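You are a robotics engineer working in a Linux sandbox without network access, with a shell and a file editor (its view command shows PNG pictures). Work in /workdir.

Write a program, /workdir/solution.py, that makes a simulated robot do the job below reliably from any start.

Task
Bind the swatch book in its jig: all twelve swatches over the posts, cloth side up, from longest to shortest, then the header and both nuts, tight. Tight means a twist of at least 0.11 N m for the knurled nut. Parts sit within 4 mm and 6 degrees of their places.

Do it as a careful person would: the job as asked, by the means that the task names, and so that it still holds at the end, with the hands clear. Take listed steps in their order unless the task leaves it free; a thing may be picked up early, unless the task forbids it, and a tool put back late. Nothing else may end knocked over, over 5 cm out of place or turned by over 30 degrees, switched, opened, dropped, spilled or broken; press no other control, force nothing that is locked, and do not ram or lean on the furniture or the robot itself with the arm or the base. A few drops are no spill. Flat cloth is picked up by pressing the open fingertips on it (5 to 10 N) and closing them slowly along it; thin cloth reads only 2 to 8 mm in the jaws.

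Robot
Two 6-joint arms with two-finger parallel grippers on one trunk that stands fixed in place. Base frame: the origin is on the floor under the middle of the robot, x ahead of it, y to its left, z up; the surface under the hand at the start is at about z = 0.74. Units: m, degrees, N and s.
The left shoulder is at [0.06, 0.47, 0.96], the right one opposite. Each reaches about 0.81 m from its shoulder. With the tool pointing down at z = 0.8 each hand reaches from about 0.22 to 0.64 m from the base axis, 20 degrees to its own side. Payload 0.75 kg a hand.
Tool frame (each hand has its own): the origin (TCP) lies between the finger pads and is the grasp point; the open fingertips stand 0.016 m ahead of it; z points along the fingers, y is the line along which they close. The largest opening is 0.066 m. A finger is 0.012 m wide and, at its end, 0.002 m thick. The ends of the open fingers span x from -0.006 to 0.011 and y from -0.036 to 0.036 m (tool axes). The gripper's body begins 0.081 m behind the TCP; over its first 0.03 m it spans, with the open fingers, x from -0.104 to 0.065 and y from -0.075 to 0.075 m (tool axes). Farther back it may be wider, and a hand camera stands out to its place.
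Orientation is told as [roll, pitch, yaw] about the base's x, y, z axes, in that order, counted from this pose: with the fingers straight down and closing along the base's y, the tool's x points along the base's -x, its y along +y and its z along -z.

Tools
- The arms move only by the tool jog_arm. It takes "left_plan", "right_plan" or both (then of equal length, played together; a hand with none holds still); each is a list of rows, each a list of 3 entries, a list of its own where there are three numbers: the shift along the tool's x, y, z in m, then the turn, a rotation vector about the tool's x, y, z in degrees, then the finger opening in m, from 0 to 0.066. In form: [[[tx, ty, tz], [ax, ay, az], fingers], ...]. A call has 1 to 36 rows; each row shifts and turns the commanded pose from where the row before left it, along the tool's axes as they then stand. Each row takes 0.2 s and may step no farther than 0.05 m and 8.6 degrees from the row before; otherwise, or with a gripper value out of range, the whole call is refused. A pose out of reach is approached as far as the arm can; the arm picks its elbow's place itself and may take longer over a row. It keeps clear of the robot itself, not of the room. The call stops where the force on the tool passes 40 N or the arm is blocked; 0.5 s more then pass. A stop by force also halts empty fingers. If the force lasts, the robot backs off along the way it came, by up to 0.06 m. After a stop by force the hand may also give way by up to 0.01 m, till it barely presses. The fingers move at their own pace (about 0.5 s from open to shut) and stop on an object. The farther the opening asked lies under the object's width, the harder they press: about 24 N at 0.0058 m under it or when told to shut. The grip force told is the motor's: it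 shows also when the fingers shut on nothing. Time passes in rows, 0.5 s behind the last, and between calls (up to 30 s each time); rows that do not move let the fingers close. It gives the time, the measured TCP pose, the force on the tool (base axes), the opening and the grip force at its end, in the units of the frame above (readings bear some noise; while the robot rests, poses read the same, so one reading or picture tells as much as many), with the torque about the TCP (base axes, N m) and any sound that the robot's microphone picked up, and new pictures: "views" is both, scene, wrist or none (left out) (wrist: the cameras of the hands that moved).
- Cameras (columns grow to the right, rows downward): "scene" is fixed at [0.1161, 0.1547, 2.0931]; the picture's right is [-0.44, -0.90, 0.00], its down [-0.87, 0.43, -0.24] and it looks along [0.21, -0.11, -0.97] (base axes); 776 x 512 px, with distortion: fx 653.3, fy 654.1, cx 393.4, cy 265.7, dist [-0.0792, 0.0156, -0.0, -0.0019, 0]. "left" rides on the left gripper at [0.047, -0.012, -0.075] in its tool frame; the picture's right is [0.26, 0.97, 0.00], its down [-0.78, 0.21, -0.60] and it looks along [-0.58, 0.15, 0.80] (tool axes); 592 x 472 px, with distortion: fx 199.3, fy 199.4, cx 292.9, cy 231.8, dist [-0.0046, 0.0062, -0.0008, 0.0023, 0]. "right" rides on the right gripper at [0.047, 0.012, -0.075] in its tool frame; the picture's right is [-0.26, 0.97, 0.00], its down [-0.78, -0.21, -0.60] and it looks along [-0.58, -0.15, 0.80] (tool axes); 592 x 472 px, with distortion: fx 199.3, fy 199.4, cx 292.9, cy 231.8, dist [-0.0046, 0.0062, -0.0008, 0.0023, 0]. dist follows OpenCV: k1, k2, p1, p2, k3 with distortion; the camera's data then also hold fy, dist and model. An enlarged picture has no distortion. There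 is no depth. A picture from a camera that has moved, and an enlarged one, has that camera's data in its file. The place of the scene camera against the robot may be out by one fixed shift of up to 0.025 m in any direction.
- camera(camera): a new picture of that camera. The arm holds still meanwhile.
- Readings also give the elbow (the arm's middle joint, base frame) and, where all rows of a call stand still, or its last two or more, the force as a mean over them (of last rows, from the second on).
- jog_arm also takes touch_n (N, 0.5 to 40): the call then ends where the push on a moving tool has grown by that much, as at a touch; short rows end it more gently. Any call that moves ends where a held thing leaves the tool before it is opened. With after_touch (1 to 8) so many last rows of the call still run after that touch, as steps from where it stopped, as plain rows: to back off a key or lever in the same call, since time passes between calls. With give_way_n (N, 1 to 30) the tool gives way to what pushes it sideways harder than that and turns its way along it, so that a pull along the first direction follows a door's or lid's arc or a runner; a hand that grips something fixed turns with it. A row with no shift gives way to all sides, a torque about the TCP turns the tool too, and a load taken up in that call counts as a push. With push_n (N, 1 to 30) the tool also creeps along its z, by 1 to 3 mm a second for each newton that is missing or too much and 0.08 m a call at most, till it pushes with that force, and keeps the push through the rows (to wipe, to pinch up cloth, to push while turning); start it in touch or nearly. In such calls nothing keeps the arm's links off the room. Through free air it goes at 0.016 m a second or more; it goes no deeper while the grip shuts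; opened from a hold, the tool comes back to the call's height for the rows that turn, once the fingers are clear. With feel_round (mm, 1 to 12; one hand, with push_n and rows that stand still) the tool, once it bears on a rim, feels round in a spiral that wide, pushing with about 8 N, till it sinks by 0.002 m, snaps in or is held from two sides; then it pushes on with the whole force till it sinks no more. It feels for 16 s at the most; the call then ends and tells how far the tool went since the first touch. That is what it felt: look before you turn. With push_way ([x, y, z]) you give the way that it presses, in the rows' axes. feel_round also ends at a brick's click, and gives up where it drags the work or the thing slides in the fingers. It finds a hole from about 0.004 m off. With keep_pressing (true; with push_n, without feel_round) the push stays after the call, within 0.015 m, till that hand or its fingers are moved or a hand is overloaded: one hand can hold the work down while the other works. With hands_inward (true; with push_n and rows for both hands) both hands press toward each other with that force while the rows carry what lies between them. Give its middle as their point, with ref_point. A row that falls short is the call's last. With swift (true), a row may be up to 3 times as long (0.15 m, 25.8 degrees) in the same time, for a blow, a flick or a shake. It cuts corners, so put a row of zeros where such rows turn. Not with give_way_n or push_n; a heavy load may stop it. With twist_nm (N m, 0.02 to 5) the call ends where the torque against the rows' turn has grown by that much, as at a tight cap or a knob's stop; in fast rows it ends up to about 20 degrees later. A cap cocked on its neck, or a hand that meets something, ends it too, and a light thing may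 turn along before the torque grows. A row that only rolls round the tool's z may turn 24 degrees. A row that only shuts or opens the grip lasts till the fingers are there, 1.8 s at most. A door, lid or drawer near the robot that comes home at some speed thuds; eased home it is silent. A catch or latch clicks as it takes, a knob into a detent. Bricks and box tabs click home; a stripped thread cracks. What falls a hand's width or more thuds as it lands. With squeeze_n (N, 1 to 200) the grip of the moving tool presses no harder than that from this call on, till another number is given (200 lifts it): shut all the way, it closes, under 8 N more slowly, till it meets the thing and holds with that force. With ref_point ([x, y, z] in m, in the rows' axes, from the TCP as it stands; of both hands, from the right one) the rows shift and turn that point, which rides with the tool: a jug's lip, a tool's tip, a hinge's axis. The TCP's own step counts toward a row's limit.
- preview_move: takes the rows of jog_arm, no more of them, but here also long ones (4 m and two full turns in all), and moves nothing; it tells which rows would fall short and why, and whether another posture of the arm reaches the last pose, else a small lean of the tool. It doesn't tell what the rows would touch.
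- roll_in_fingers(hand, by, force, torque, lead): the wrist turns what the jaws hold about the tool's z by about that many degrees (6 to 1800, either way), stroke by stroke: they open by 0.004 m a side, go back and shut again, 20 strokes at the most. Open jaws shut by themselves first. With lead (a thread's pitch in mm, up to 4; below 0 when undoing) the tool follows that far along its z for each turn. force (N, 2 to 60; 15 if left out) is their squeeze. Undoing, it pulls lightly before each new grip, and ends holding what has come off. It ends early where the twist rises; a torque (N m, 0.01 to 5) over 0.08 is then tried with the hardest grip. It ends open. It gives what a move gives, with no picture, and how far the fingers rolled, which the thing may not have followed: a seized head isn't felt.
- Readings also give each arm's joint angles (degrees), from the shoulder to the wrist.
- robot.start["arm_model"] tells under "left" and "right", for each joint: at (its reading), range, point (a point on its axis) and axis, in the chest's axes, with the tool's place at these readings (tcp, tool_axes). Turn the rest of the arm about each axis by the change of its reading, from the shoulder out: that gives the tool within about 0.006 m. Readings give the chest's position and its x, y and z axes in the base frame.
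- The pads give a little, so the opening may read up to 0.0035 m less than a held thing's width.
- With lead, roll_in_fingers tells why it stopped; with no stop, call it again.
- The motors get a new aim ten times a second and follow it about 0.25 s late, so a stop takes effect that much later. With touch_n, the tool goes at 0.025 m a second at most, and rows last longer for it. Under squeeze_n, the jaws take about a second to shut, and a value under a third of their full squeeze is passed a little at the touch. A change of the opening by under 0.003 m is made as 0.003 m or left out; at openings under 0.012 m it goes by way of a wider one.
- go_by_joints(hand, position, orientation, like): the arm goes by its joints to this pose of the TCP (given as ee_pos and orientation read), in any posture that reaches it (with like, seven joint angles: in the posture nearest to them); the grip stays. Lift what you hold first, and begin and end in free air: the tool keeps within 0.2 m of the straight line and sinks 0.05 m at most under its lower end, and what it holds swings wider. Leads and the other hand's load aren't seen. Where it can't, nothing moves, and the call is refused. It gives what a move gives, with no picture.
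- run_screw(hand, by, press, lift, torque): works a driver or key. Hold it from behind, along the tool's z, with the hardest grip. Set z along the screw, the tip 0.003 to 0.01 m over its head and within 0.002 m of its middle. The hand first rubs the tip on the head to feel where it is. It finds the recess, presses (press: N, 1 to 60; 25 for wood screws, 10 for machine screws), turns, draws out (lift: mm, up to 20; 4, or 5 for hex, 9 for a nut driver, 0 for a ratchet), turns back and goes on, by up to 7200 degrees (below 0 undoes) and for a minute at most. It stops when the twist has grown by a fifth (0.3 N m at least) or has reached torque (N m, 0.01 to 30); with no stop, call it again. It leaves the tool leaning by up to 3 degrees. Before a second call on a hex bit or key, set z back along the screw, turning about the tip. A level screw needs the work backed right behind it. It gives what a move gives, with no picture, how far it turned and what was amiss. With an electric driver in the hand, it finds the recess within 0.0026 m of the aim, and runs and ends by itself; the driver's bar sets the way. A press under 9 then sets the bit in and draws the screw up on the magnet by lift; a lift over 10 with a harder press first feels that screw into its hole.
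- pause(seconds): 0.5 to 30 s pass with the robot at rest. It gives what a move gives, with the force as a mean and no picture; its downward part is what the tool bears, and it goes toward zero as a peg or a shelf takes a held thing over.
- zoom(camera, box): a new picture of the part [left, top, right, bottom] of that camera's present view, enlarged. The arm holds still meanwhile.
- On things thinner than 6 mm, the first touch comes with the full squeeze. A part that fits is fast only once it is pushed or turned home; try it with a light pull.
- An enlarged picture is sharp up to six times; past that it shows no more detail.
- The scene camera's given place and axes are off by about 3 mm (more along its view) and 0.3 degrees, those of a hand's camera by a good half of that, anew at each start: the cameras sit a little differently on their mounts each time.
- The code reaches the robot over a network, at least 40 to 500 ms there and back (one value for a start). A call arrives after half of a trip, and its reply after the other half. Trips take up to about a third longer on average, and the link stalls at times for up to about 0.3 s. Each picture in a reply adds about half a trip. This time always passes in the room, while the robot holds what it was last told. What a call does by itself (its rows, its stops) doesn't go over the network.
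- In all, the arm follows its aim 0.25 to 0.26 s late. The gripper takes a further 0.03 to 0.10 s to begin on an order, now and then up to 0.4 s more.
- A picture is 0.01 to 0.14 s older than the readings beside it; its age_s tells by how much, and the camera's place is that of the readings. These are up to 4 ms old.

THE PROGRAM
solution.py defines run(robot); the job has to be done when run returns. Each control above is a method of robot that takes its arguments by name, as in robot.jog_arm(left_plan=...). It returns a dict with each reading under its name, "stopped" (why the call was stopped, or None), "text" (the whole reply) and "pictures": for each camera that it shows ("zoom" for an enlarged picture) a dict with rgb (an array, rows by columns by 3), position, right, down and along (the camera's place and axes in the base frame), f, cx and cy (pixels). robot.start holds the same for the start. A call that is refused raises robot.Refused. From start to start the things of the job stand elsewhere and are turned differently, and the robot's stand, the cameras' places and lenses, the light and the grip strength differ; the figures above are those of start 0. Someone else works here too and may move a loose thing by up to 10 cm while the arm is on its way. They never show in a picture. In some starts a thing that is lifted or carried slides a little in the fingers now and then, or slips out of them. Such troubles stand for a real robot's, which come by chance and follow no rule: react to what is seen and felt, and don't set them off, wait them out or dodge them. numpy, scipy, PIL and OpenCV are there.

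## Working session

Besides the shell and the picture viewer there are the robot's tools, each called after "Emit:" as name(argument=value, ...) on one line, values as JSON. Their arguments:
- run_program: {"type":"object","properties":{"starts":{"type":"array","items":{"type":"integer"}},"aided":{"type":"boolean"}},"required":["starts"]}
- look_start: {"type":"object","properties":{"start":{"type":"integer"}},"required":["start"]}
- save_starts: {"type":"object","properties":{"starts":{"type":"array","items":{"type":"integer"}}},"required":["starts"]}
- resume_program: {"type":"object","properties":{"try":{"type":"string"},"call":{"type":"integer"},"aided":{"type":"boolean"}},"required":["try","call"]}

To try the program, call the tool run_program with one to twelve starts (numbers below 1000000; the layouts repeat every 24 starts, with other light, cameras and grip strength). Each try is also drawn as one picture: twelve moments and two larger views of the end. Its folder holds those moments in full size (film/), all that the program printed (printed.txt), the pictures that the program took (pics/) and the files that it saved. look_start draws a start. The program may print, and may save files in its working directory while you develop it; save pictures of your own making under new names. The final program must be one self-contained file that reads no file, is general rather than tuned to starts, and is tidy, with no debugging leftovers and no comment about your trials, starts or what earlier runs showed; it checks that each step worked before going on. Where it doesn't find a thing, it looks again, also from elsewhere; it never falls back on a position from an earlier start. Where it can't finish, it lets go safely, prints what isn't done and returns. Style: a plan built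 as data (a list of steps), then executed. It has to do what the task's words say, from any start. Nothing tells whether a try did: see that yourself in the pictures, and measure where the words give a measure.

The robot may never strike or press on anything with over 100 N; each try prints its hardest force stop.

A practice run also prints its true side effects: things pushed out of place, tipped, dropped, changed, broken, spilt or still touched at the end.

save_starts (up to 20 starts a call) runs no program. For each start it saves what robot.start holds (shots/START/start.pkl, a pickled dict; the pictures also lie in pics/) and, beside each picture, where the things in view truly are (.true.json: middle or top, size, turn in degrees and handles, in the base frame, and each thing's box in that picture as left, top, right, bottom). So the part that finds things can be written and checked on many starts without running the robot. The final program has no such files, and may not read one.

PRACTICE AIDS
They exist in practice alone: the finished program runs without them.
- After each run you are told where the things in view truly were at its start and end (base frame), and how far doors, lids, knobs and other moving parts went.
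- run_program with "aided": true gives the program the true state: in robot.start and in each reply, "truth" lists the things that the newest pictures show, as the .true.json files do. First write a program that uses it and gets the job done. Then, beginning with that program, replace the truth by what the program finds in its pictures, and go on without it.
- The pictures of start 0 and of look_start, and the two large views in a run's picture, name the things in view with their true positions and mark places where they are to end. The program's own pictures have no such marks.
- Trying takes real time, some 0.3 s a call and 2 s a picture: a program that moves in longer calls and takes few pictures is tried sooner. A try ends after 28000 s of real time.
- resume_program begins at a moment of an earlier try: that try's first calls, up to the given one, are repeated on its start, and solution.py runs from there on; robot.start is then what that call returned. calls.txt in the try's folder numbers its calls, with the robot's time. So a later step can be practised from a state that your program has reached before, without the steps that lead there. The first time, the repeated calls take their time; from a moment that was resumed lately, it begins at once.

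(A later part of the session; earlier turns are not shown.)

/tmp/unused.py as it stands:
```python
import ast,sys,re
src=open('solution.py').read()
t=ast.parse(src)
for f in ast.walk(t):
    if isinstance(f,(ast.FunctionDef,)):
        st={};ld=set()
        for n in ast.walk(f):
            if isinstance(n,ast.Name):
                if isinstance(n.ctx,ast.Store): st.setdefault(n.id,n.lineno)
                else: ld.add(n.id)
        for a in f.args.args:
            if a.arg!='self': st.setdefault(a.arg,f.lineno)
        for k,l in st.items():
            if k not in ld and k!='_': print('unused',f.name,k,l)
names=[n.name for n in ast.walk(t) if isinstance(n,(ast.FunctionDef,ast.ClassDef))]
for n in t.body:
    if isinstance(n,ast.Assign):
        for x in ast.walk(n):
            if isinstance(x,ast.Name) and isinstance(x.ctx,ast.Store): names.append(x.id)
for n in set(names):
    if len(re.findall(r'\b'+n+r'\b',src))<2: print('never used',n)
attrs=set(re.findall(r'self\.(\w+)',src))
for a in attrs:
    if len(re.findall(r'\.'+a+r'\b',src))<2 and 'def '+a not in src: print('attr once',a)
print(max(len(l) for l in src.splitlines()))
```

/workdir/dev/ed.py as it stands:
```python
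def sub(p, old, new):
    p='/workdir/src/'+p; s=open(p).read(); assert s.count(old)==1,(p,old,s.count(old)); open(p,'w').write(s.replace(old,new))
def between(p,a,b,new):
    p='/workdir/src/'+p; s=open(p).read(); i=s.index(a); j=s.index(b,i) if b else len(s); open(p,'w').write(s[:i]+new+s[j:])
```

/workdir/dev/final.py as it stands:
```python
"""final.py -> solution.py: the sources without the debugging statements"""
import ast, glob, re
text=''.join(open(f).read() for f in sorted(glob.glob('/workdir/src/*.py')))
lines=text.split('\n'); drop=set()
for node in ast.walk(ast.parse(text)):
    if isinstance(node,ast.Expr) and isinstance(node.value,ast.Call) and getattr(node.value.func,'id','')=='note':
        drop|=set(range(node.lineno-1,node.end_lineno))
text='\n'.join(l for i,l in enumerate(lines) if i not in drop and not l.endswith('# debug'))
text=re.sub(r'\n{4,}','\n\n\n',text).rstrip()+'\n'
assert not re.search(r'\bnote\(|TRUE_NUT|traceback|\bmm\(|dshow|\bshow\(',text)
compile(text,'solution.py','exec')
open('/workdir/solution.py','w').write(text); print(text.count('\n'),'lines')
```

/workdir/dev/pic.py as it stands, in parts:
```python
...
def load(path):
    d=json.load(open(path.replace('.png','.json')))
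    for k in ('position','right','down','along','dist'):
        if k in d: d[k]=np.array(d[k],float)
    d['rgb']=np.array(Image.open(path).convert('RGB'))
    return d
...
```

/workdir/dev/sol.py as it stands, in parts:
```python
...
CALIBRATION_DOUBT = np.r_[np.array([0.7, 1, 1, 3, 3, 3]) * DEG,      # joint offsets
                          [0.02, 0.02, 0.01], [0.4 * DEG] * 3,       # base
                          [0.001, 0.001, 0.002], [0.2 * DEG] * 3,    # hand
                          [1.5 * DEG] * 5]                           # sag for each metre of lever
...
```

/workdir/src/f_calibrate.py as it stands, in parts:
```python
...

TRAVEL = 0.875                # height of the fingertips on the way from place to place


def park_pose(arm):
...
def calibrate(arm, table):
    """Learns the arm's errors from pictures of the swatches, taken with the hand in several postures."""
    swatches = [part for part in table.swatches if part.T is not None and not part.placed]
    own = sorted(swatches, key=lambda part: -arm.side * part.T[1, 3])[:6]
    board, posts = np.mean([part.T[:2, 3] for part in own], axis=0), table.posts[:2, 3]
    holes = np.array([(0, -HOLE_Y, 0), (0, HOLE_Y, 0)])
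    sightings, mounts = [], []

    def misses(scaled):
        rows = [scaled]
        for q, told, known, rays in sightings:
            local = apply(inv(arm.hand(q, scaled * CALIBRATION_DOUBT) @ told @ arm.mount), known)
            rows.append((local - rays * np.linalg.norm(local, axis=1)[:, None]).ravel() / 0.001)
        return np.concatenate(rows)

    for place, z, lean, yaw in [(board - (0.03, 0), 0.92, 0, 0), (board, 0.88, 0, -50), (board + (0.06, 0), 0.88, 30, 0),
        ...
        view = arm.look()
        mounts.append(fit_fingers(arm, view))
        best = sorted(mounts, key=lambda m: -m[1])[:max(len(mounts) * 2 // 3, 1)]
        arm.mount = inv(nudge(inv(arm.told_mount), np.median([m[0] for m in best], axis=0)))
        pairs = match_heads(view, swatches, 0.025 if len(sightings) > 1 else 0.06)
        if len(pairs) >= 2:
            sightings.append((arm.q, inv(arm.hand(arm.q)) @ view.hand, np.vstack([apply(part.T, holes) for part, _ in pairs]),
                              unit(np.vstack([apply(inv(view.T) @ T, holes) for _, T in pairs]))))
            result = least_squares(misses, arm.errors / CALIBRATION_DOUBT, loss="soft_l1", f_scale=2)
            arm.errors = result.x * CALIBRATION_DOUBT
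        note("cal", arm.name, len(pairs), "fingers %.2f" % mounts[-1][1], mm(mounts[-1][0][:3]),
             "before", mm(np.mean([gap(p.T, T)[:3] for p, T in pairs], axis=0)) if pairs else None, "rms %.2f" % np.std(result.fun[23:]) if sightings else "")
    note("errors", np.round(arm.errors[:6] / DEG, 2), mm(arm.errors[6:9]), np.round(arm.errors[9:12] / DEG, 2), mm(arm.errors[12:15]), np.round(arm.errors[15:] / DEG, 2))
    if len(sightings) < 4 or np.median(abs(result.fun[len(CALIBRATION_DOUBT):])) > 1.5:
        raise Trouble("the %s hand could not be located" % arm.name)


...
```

```bash
cd /workdir && PYTHONPATH=dev python3 - <<'EOF'
from ed import *
sub('f_calibrate.py', """    sightings, mounts = [], []
""", """    sightings, mounts, arm.errors = [], [], np.zeros(len(CALIBRATION_DOUBT))
""")
sub('f_calibrate.py', """            result = least_squares(misses, arm.errors / CALIBRATION_DOUBT, loss="soft_l1", f_scale=2)
            arm.errors = result.x * CALIBRATION_DOUBT
""", """            scaled = least_squares(misses, arm.errors / CALIBRATION_DOUBT, loss="soft_l1", f_scale=2).x
            if np.linalg.norm(scaled) < BELIEVABLE:
                arm.errors = scaled * CALIBRATION_DOUBT
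            else:
                sightings.pop()
""")
sub('f_calibrate.py', """"rms %.2f" % np.std(result.fun[23:]) if sightings else "")""", """"rms %.2f" % np.std(misses(arm.errors / CALIBRATION_DOUBT)[23:]) if sightings else "", len(sightings), "%.1f" % np.linalg.norm(arm.errors / CALIBRATION_DOUBT))""")
sub('f_calibrate.py', """np.median(abs(result.fun[len(CALIBRATION_DOUBT):])) > 1.5""", """np.median(abs(misses(arm.errors / CALIBRATION_DOUBT)[len(CALIBRATION_DOUBT):])) > 1.5""")
sub('f_calibrate.py', """TRAVEL = 0.875                # height of the fingertips on the way from place to place
""", """TRAVEL = 0.875                # height of the fingertips on the way from place to place
BELIEVABLE = 6.5              # an arm's errors in units of their doubts; larger ones mean that swatches were mistaken
""")
EOF
cat > /tmp/b1.py <<'EOF'
import pickle, glob, sys, numpy as np
for run in sorted(glob.glob('runs/040_*')+glob.glob('runs/039_*')+glob.glob('runs/048_*')):
    try: L=pickle.load(open(run+'/log.pkl','rb'))
    except Exception: continue
    seq=[];back=None
    for n,name,k,r in L:
        T={t['name']:t for t in r.get('truth') or []}
        if 'swatch book back' in T: back=T['swatch book back']
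        b=T.get('black swatch')
        if b and back and abs(b['centre'][1]-back['centre'][1])<0.01 and b['centre'][2]<0.759:
            s='%+d/%d(b%+d/%d)'%(round((b['centre'][1]-round((back['centre'][1]-.02)/.05)*.05-.02)*1000),b['yaw']+90, round((back['centre'][1]-round((back['centre'][1]-.02)/.05)*.05-.02)*1000), back['yaw']+90)
            if not seq or seq[-1][1]!=s: seq.append((n,s))
    if seq: print(run[5:], ' '.join('%d:%s'%x for x in seq[:3]), '...', '%d:%s'%seq[-1], 'of', len(L))
EOF
python3 /tmp/b1.py; grep -h "stack swatch 1 " runs/04[0128]*/notes.txt | cut -c1-90 | awk '{$1="";$2="";print}' | head -40; grep -h -B4 "stack swatch 1 " runs/048_start303/notes.txt | cut -c1-160
```

```text
039_start135 113:+0/0(b+0/0) 132:+1/0(b+0/0) 162:+1/0(b+1/0) ... 926:+3/-2(b+0/-1) of 937
039_start136 81:+0/1(b+0/0) 100:-1/1(b+0/0) 102:+0/1(b+1/0) ... 917:+1/0(b+0/-1) of 929
039_start137 136:-2/0(b-1/0) 172:-1/0(b-1/0) 433:+0/-1(b+0/-1) ... 960:+2/-1(b+0/0) of 972
039_start138 81:+1/0(b+0/0) 106:+0/0(b+0/0) 110:+1/0(b+0/0) ... 845:+1/0(b+0/0) of 861
039_start139 84:+1/-1(b+1/0) 575:+1/-1(b+0/0) 576:+1/-1(b+1/0) ... 960:+0/-1(b+0/-1) of 971
039_start140 82:+1/0(b+1/0) 101:+1/0(b+0/0) 129:+0/0(b+0/0) ... 879:+2/-2(b+0/-1) of 892
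039_start142 101:-2/0(b-1/0) 120:-1/0(b-1/0) 130:+0/0(b-1/0) ... 1006:+1/-1(b+1/0) of 1015
039_start143 98:+2/-1(b+1/0) 166:+1/-1(b+0/0) 193:+1/0(b+0/0) ... 345:+0/-1(b-1/0) of 427
039_start144 99:-1/0(b+0/0) 118:+0/0(b+0/0) 120:-1/0(b+0/0) ... 904:-2/0(b+0/-1) of 916
039_start145 86:+0/0(b+0/0) 157:+1/0(b+1/0) 159:+1/0(b+0/0) ... 896:+0/0(b+0/-1) of 907
039_start146 82:+0/0(b+0/0) 132:-1/0(b-1/0) 134:+0/1(b+0/0) ... 951:+1/-1(b+0/0) of 962
039_start147 107:-3/1(b-1/0) 127:-2/1(b-1/0) 131:-3/1(b-1/0) ... 930:-1/0(b+0/-1) of 941
040_start148 82:+0/0(b+0/0) 219:+0/-1(b+0/0) 223:-1/0(b-1/0) ... 924:+1/-1(b+0/0) of 935
040_start149 81:+1/1(b+1/0) 102:+1/0(b+1/0) 104:+0/0(b+0/0) ... 837:+1/0(b+0/-1) of 848
040_start150 98:+1/0(b+0/0) 126:+2/0(b+0/0) 128:+0/0(b-1/0) ... 928:+2/-1(b+0/-1) of 942
040_start151 82:-1/1(b+0/0) 106:+0/1(b+1/0) 133:-1/1(b+0/0) ... 913:+1/-1(b+0/-1) of 924
040_start153 120:-1/0(b-1/0) 187:+0/0(b+1/0) 189:-1/0(b-1/0) ... 1145:+1/-1(b+0/-1) of 1155
040_start154 177:+1/0(b+1/0) 207:-2/1(b-1/0) 208:-3/1(b-1/0) ... 1081:-2/1(b+0/0) of 1092
040_start159 97:-1/0(b-1/0) 123:-1/0(b+0/0) 149:-1/0(b-1/0) ... 931:+0/-1(b+0/-1) of 942
040_start161 130:+0/0(b+0/0) 198:-1/0(b+0/0) 222:+0/0(b+0/0) ... 952:+1/-1(b+1/0) of 972
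040_start167 98:+0/-1(b+0/0) 121:+0/0(b+0/0) 125:+0/-1(b+0/0) ... 919:+1/-1(b+0/-1) of 930
040_start177 114:-1/0(b+0/0) 182:-1/0(b-1/0) 208:-1/0(b+0/0) ... 214:-1/0(b-1/0) of 379
040_start191 99:+0/0(b-1/0) 121:+1/0(b+0/0) 167:+2/0(b+1/0) ... 1031:+1/-1(b+0/0) of 1040
040_start215 117:-1/0(b-1/0) 135:+0/0(b+0/0) 139:-1/0(b+0/0) ... 1131:-3/2(b+0/-1) of 1142
048_start300 82:+1/-1(b+0/0) 100:+0/-1(b+0/0) 102:+1/0(b+1/0) ... 1011:+0/-1(b+0/-1) of 1024
048_start303 100:-1/0(b-1/0) 146:-1/-1(b-1/0) 156:+3/-2(b+1/0) ... 921:+2/-2(b+0/-1) of 932
048_start318 102:+1/0(b+0/0) 121:+0/-1(b+0/0) 123:+1/-1(b+0/0) ... 1002:+0/-1(b+0/-1) of 1014
  stack swatch 1 [-0.8 -0.5 0.2] [ 0.3 -0.2 0. ] [1. 1. 0.35 0. 1. ] [0.7
  stack swatch 1 [-0.5 1.5 -0.4] [-0.1 -0.6 0.7] [1. 1. 0.4 0. 1. ] [0.62 0.8
  stack swatch 1 [-0.5 0.4 0.1] [ 0.2 -0.3 -0.1] [1. 1. 0.37 0. 1. ] [0.
  stack swatch 1 [-0.2 -0.4 -0.5] [-0.1 -0.2 0.4] [1. 1. 0.38 0. 1. ] [0.7
  stack swatch 1 [ 0.5 -1. -0.3] [ 0.1 -0.2 0.1] [1. 1. 0.37 0. 1. ] [0.
  stack swatch 1 [-1.7 1.7 -0.1] [ 0.3 -0.1 0.3] [1. 1. 0.35 0. 1. ] [0.
  stack swatch 1 [-1. 1.5 0.5] [0.2 0. 0.1] [1. 1. 0.35 0. 1. ] [0.75
  stack swatch 1 [ 1. -1.3 -0.5] [ 0.1 -0. -0.1] [1. 1. 0.38 0. 1. ] [0.7
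  stack swatch 1 [-0.3 -0.5 -0.4] [ 0.3 -0.1 0. ] [1. 1. 0.35 0. 1. ] [0.
  stack swatch 1 [-0.3 -0.6 -0.2] [ 0. -0.2 -0.5] [1. 1. 0.38 0. 1. ] [0.
  stack swatch 1 [ 0.7 -1.2 0.1] [ 0.2 -0.4 -0.1] [1. 1. 0.37 0. 1. ] [0.
  stack swatch 1 [ 0.1 0.8 -0.5] [ 0.2 -0.1 0.4] [1. 1. 0.37 0. 1. ] [0.
  stack swatch 1 [ 0.9 -1.4 -0.6] [ 0.1 -0.1 0.2] [1. 1. 0.38 0. 1. ] [0.
  stack swatch 1 [ 1.5 -1.4 -0.2] [-0.1 -0.2 -1. ] [1. 1. 0.38 0. 1. ] [0.
  stack swatch 1 [ 0. -1.6 -0. ] [ 0.1 -0.3 -0.4] [1. 1. 0.35 0. 1. ] [0.7
  stack swatch 1 [-1.1 -1.2 -1.2] [-0.2 -0.4 -0.2] [1. 1. 0.38 0. 1. ] [0.7
  stack swatch 1 [-0.9 -1. 0.4] [ 0.2 -0.3 -0.5] [1. 1. 0.35 0. 1. ] [0.7
  stack swatch 1 [ 0.2 -0.7 -0.5] [ 0.2 -0.2 0. ] [1. 1. 0.35 0. 1. ] [0.
  stack swatch 1 [ 0.2 -1.5 0.6] [-0. -0.4 -0. ] [1. 1. 0.37 0. 1. ] [0.
  stack swatch 1 [ 1.1 -1.4 -0.1] [-0.5 -0.3 -0.5] [1. 1. 0.35 0. 1. ] [0.
  stack swatch 1 [-0.3 -0.3 0.1] [ 0.2 -0.1 -0. ] [1. 1. 0.35 0. 1. ] [0.
  stack swatch 1 [-1.2 1.2 -0.7] [ 0.3 -0. 0.1] [1. 1. 0.37 0. 1. ] [0.
  stack swatch 1 [-0.4 -0.4 -0.3] [ 0.1 -0.4 0.1] [1. 1. 0.42 0. 1. ] [0.7
  stack swatch 1 [ 0.6 0.3 -0.4] [ 0. -0.1 -0.3] [1. 1. 0.38 0. 1. ] [0.
  stack swatch 1 [-0.2 0.4 -0.3] [ 0.4 -0.2 -0. ] [1. 1. 0.38 0. 1. ] [0.
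  stack swatch 1 [-0.8 2.4 -0.2] [ 0.2 -0.2 0.7] [1. 1. 0.37 0. 1. ] [0.
  stack swatch 1 [0.6 1.6 0.2] [ 0.3 -0.1 0.8] [1. 1. 0.35 0. 1. ] [0.75
  stack swatch 1 [ 0.4 -0.8 -0.6] [ 0.2 -0.2 0.1] [1. 1. 0.38 0. 1. ] [0.
  stack swatch 1 [ 0.3 -1.4 -0.1] [ 0.2 -0.2 -0.2] [1. 1. 0.37 0. 1. ] [0.
  stack swatch 1 [ 0.2 -0. -0.1] [ 0.1 -0.3 -0.3] [1. 1. 0.38 0. 1. ] [0.
  stack swatch 1 [0.9 0.7 0.2] [-0.4 -0.6 -0.7] [1. 1. 0.37 0. 1. ] [0.79
  stack swatch 1 [-1. -0.1 -0.4] [ 0.4 -0.4 -0.4] [1. 1. 0.37 0. 1. ] [0.7
  stack swatch 1 [ 1.5 -1.2 0.1] [0.4 0. 0. ] [1. 1. 0.38 0. 1. ] [0.71
  stack swatch 1 [ 0.5 0. -0.3] [ 0.1 -0.5 -0.3] [1. 1. 0.37 0. 1. ] [0.
98 t167    lowered [ 2.1 -1.7  2.4]
99 t167     fit swatch 1 0.87 [-0.3  0.1  0.2] [-0.6  0.  -1. ] [1.   1.   0.37 0.   1.  ] [0.75 0.89 0.82 0.   1.  ]
99 t167   inspect [-0.3  0.1  0.2] [-0.6  0.  -1. ] at [525.2 128.  771.2] yaw -1.2 tilt [0.2 0.7] depth 10.3
99 t167   DEPTH swatch 1 left 0 70.1 67.0 [ 1.4 -1.8]
102 t169   stack swatch 1 [ 1.5 -1.2  0.1] [0.4 0.  0. ] [1.   1.   0.38 0.   1.  ] [0.71 0.89 0.61 0.   1.  ]
```

```bash
cd /workdir && ls dev src && python3 dev/final.py && python3 /tmp/unused.py; wc solution.py; cp solution.py /tmp/final_v3.py; diff /tmp/final_v2.py /tmp/final_v3.py
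```

```text
dev:
ba.py
build.sh
calfit.py
dbg.py
ed.py
final.py
fits.py
jdata.py
jl.py
judge.py
kin.py
lag.py
lib0.py
mont.py
nutdet.py
nutopt.py
nutsearch.py
ov.py
overheads.py
pic.py
refits.py
replay.py
resurvey.py
s0.bin
s3.bin
show.py
sol.py
synth.py
synth_lying.py
t_all.py
t_cal.py
t_drop.py
t_first.py
t_nut.py
t_nut2.py
t_nut3.py
t_nutdrop.py
t_nutfall.py
t_pick.py
t_probe.py
t_resume.py
t_shape.py
t_survey.py
tables.py
vis.py

src:
a_geometry.py
b_view.py
c_arm.py
d_parts.py
e_survey.py
f_calibrate.py
g_route.py
h_carry.py
i_nuts.py
j_job.py
2433 lines
147
  2433  16032 121334 solution.py
1342a1343
> BELIEVABLE = 6.5              # an arm's errors in units of their doubts; larger ones mean that swatches were mistaken
1378c1379
<     """Pairs the heads in a picture with known swatches, allowing for one common shift."""
---
>     """Pairs known swatches with heads in a picture that lie the same way, allowing for one common shift."""
1381,1385c1382,1388
<     if not heads:
<         return []
<     offsets = np.array([[T[:2, 3] - part.T[:2, 3] for part in swatches] for T in heads])
<     shifts = [d for d in offsets.reshape(-1, 2) if np.linalg.norm(d) < slack] + [np.zeros(2)]
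<     common = max(shifts, key=lambda d: np.exp(-((offsets - d) ** 2).sum(2) / 0.02 ** 2).sum() - np.linalg.norm(d) / 0.1)
---
>     heads += [T @ level(0, 0, 0, np.pi) for T in heads]
>     alike = {part: [T for T in heads if T[:3, 0] @ part.T[:3, 0] > np.cos(15 * DEG)] for part in swatches}
>     offsets = {part: np.array(poses)[:, :2, 3] - part.T[:2, 3] for part, poses in alike.items() if poses}
> 
>     def votes(common):
>         return sum(np.exp(-((d - common) ** 2).sum(1).min() / 0.02 ** 2) for d in offsets.values()) - np.linalg.norm(common) / 0.1
>     common = max([d for ds in offsets.values() for d in ds if np.linalg.norm(d) < slack] + [np.zeros(2)], key=votes)
1387,1391c1390,1395
<     for i, j in np.argwhere(np.linalg.norm(offsets - common, axis=2) < 0.025):
<         T = heads[i] @ level(0, 0, 0, 0 if heads[i][:3, 0] @ swatches[j].T[:3, 0] > 0 else np.pi)
<         fit = fit_part(view, swatches[j], T, [0.02, 0.02, 0.02, slack, slack, 0.1], 0.002)
<         if convincing(fit):
<             pairs.append((swatches[j], fit.T))
---
>     for part in offsets:
>         fits = [fit_part(view, part, T, [0.02, 0.02, 0.02, slack, slack, 0.1], 0.002)
>                 for T, d in zip(alike[part], offsets[part]) if np.linalg.norm(d - common) < 0.025]
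>         best = max(filter(convincing, fits), key=merit, default=None)
>         if best is not None and merit(best) > LEAST_MERIT["swatch"]:
>             pairs.append((part, best.T))
1401c1405
<     sightings, mounts = [], []
---
>     sightings, mounts, arm.errors = [], [], np.zeros(len(CALIBRATION_DOUBT))
1423,1425c1427,1432
<             result = least_squares(misses, arm.errors / CALIBRATION_DOUBT, loss="soft_l1", f_scale=2)
<             arm.errors = result.x * CALIBRATION_DOUBT
<     if len(sightings) < 4 or np.median(abs(result.fun[len(CALIBRATION_DOUBT):])) > 1.5:
---
>             scaled = least_squares(misses, arm.errors / CALIBRATION_DOUBT, loss="soft_l1", f_scale=2).x
>             if np.linalg.norm(scaled) < BELIEVABLE:
>                 arm.errors = scaled * CALIBRATION_DOUBT
>             else:
>                 sightings.pop()
>     if len(sightings) < 4 or np.median(abs(misses(arm.errors / CALIBRATION_DOUBT)[len(CALIBRATION_DOUBT):])) > 1.5:
```

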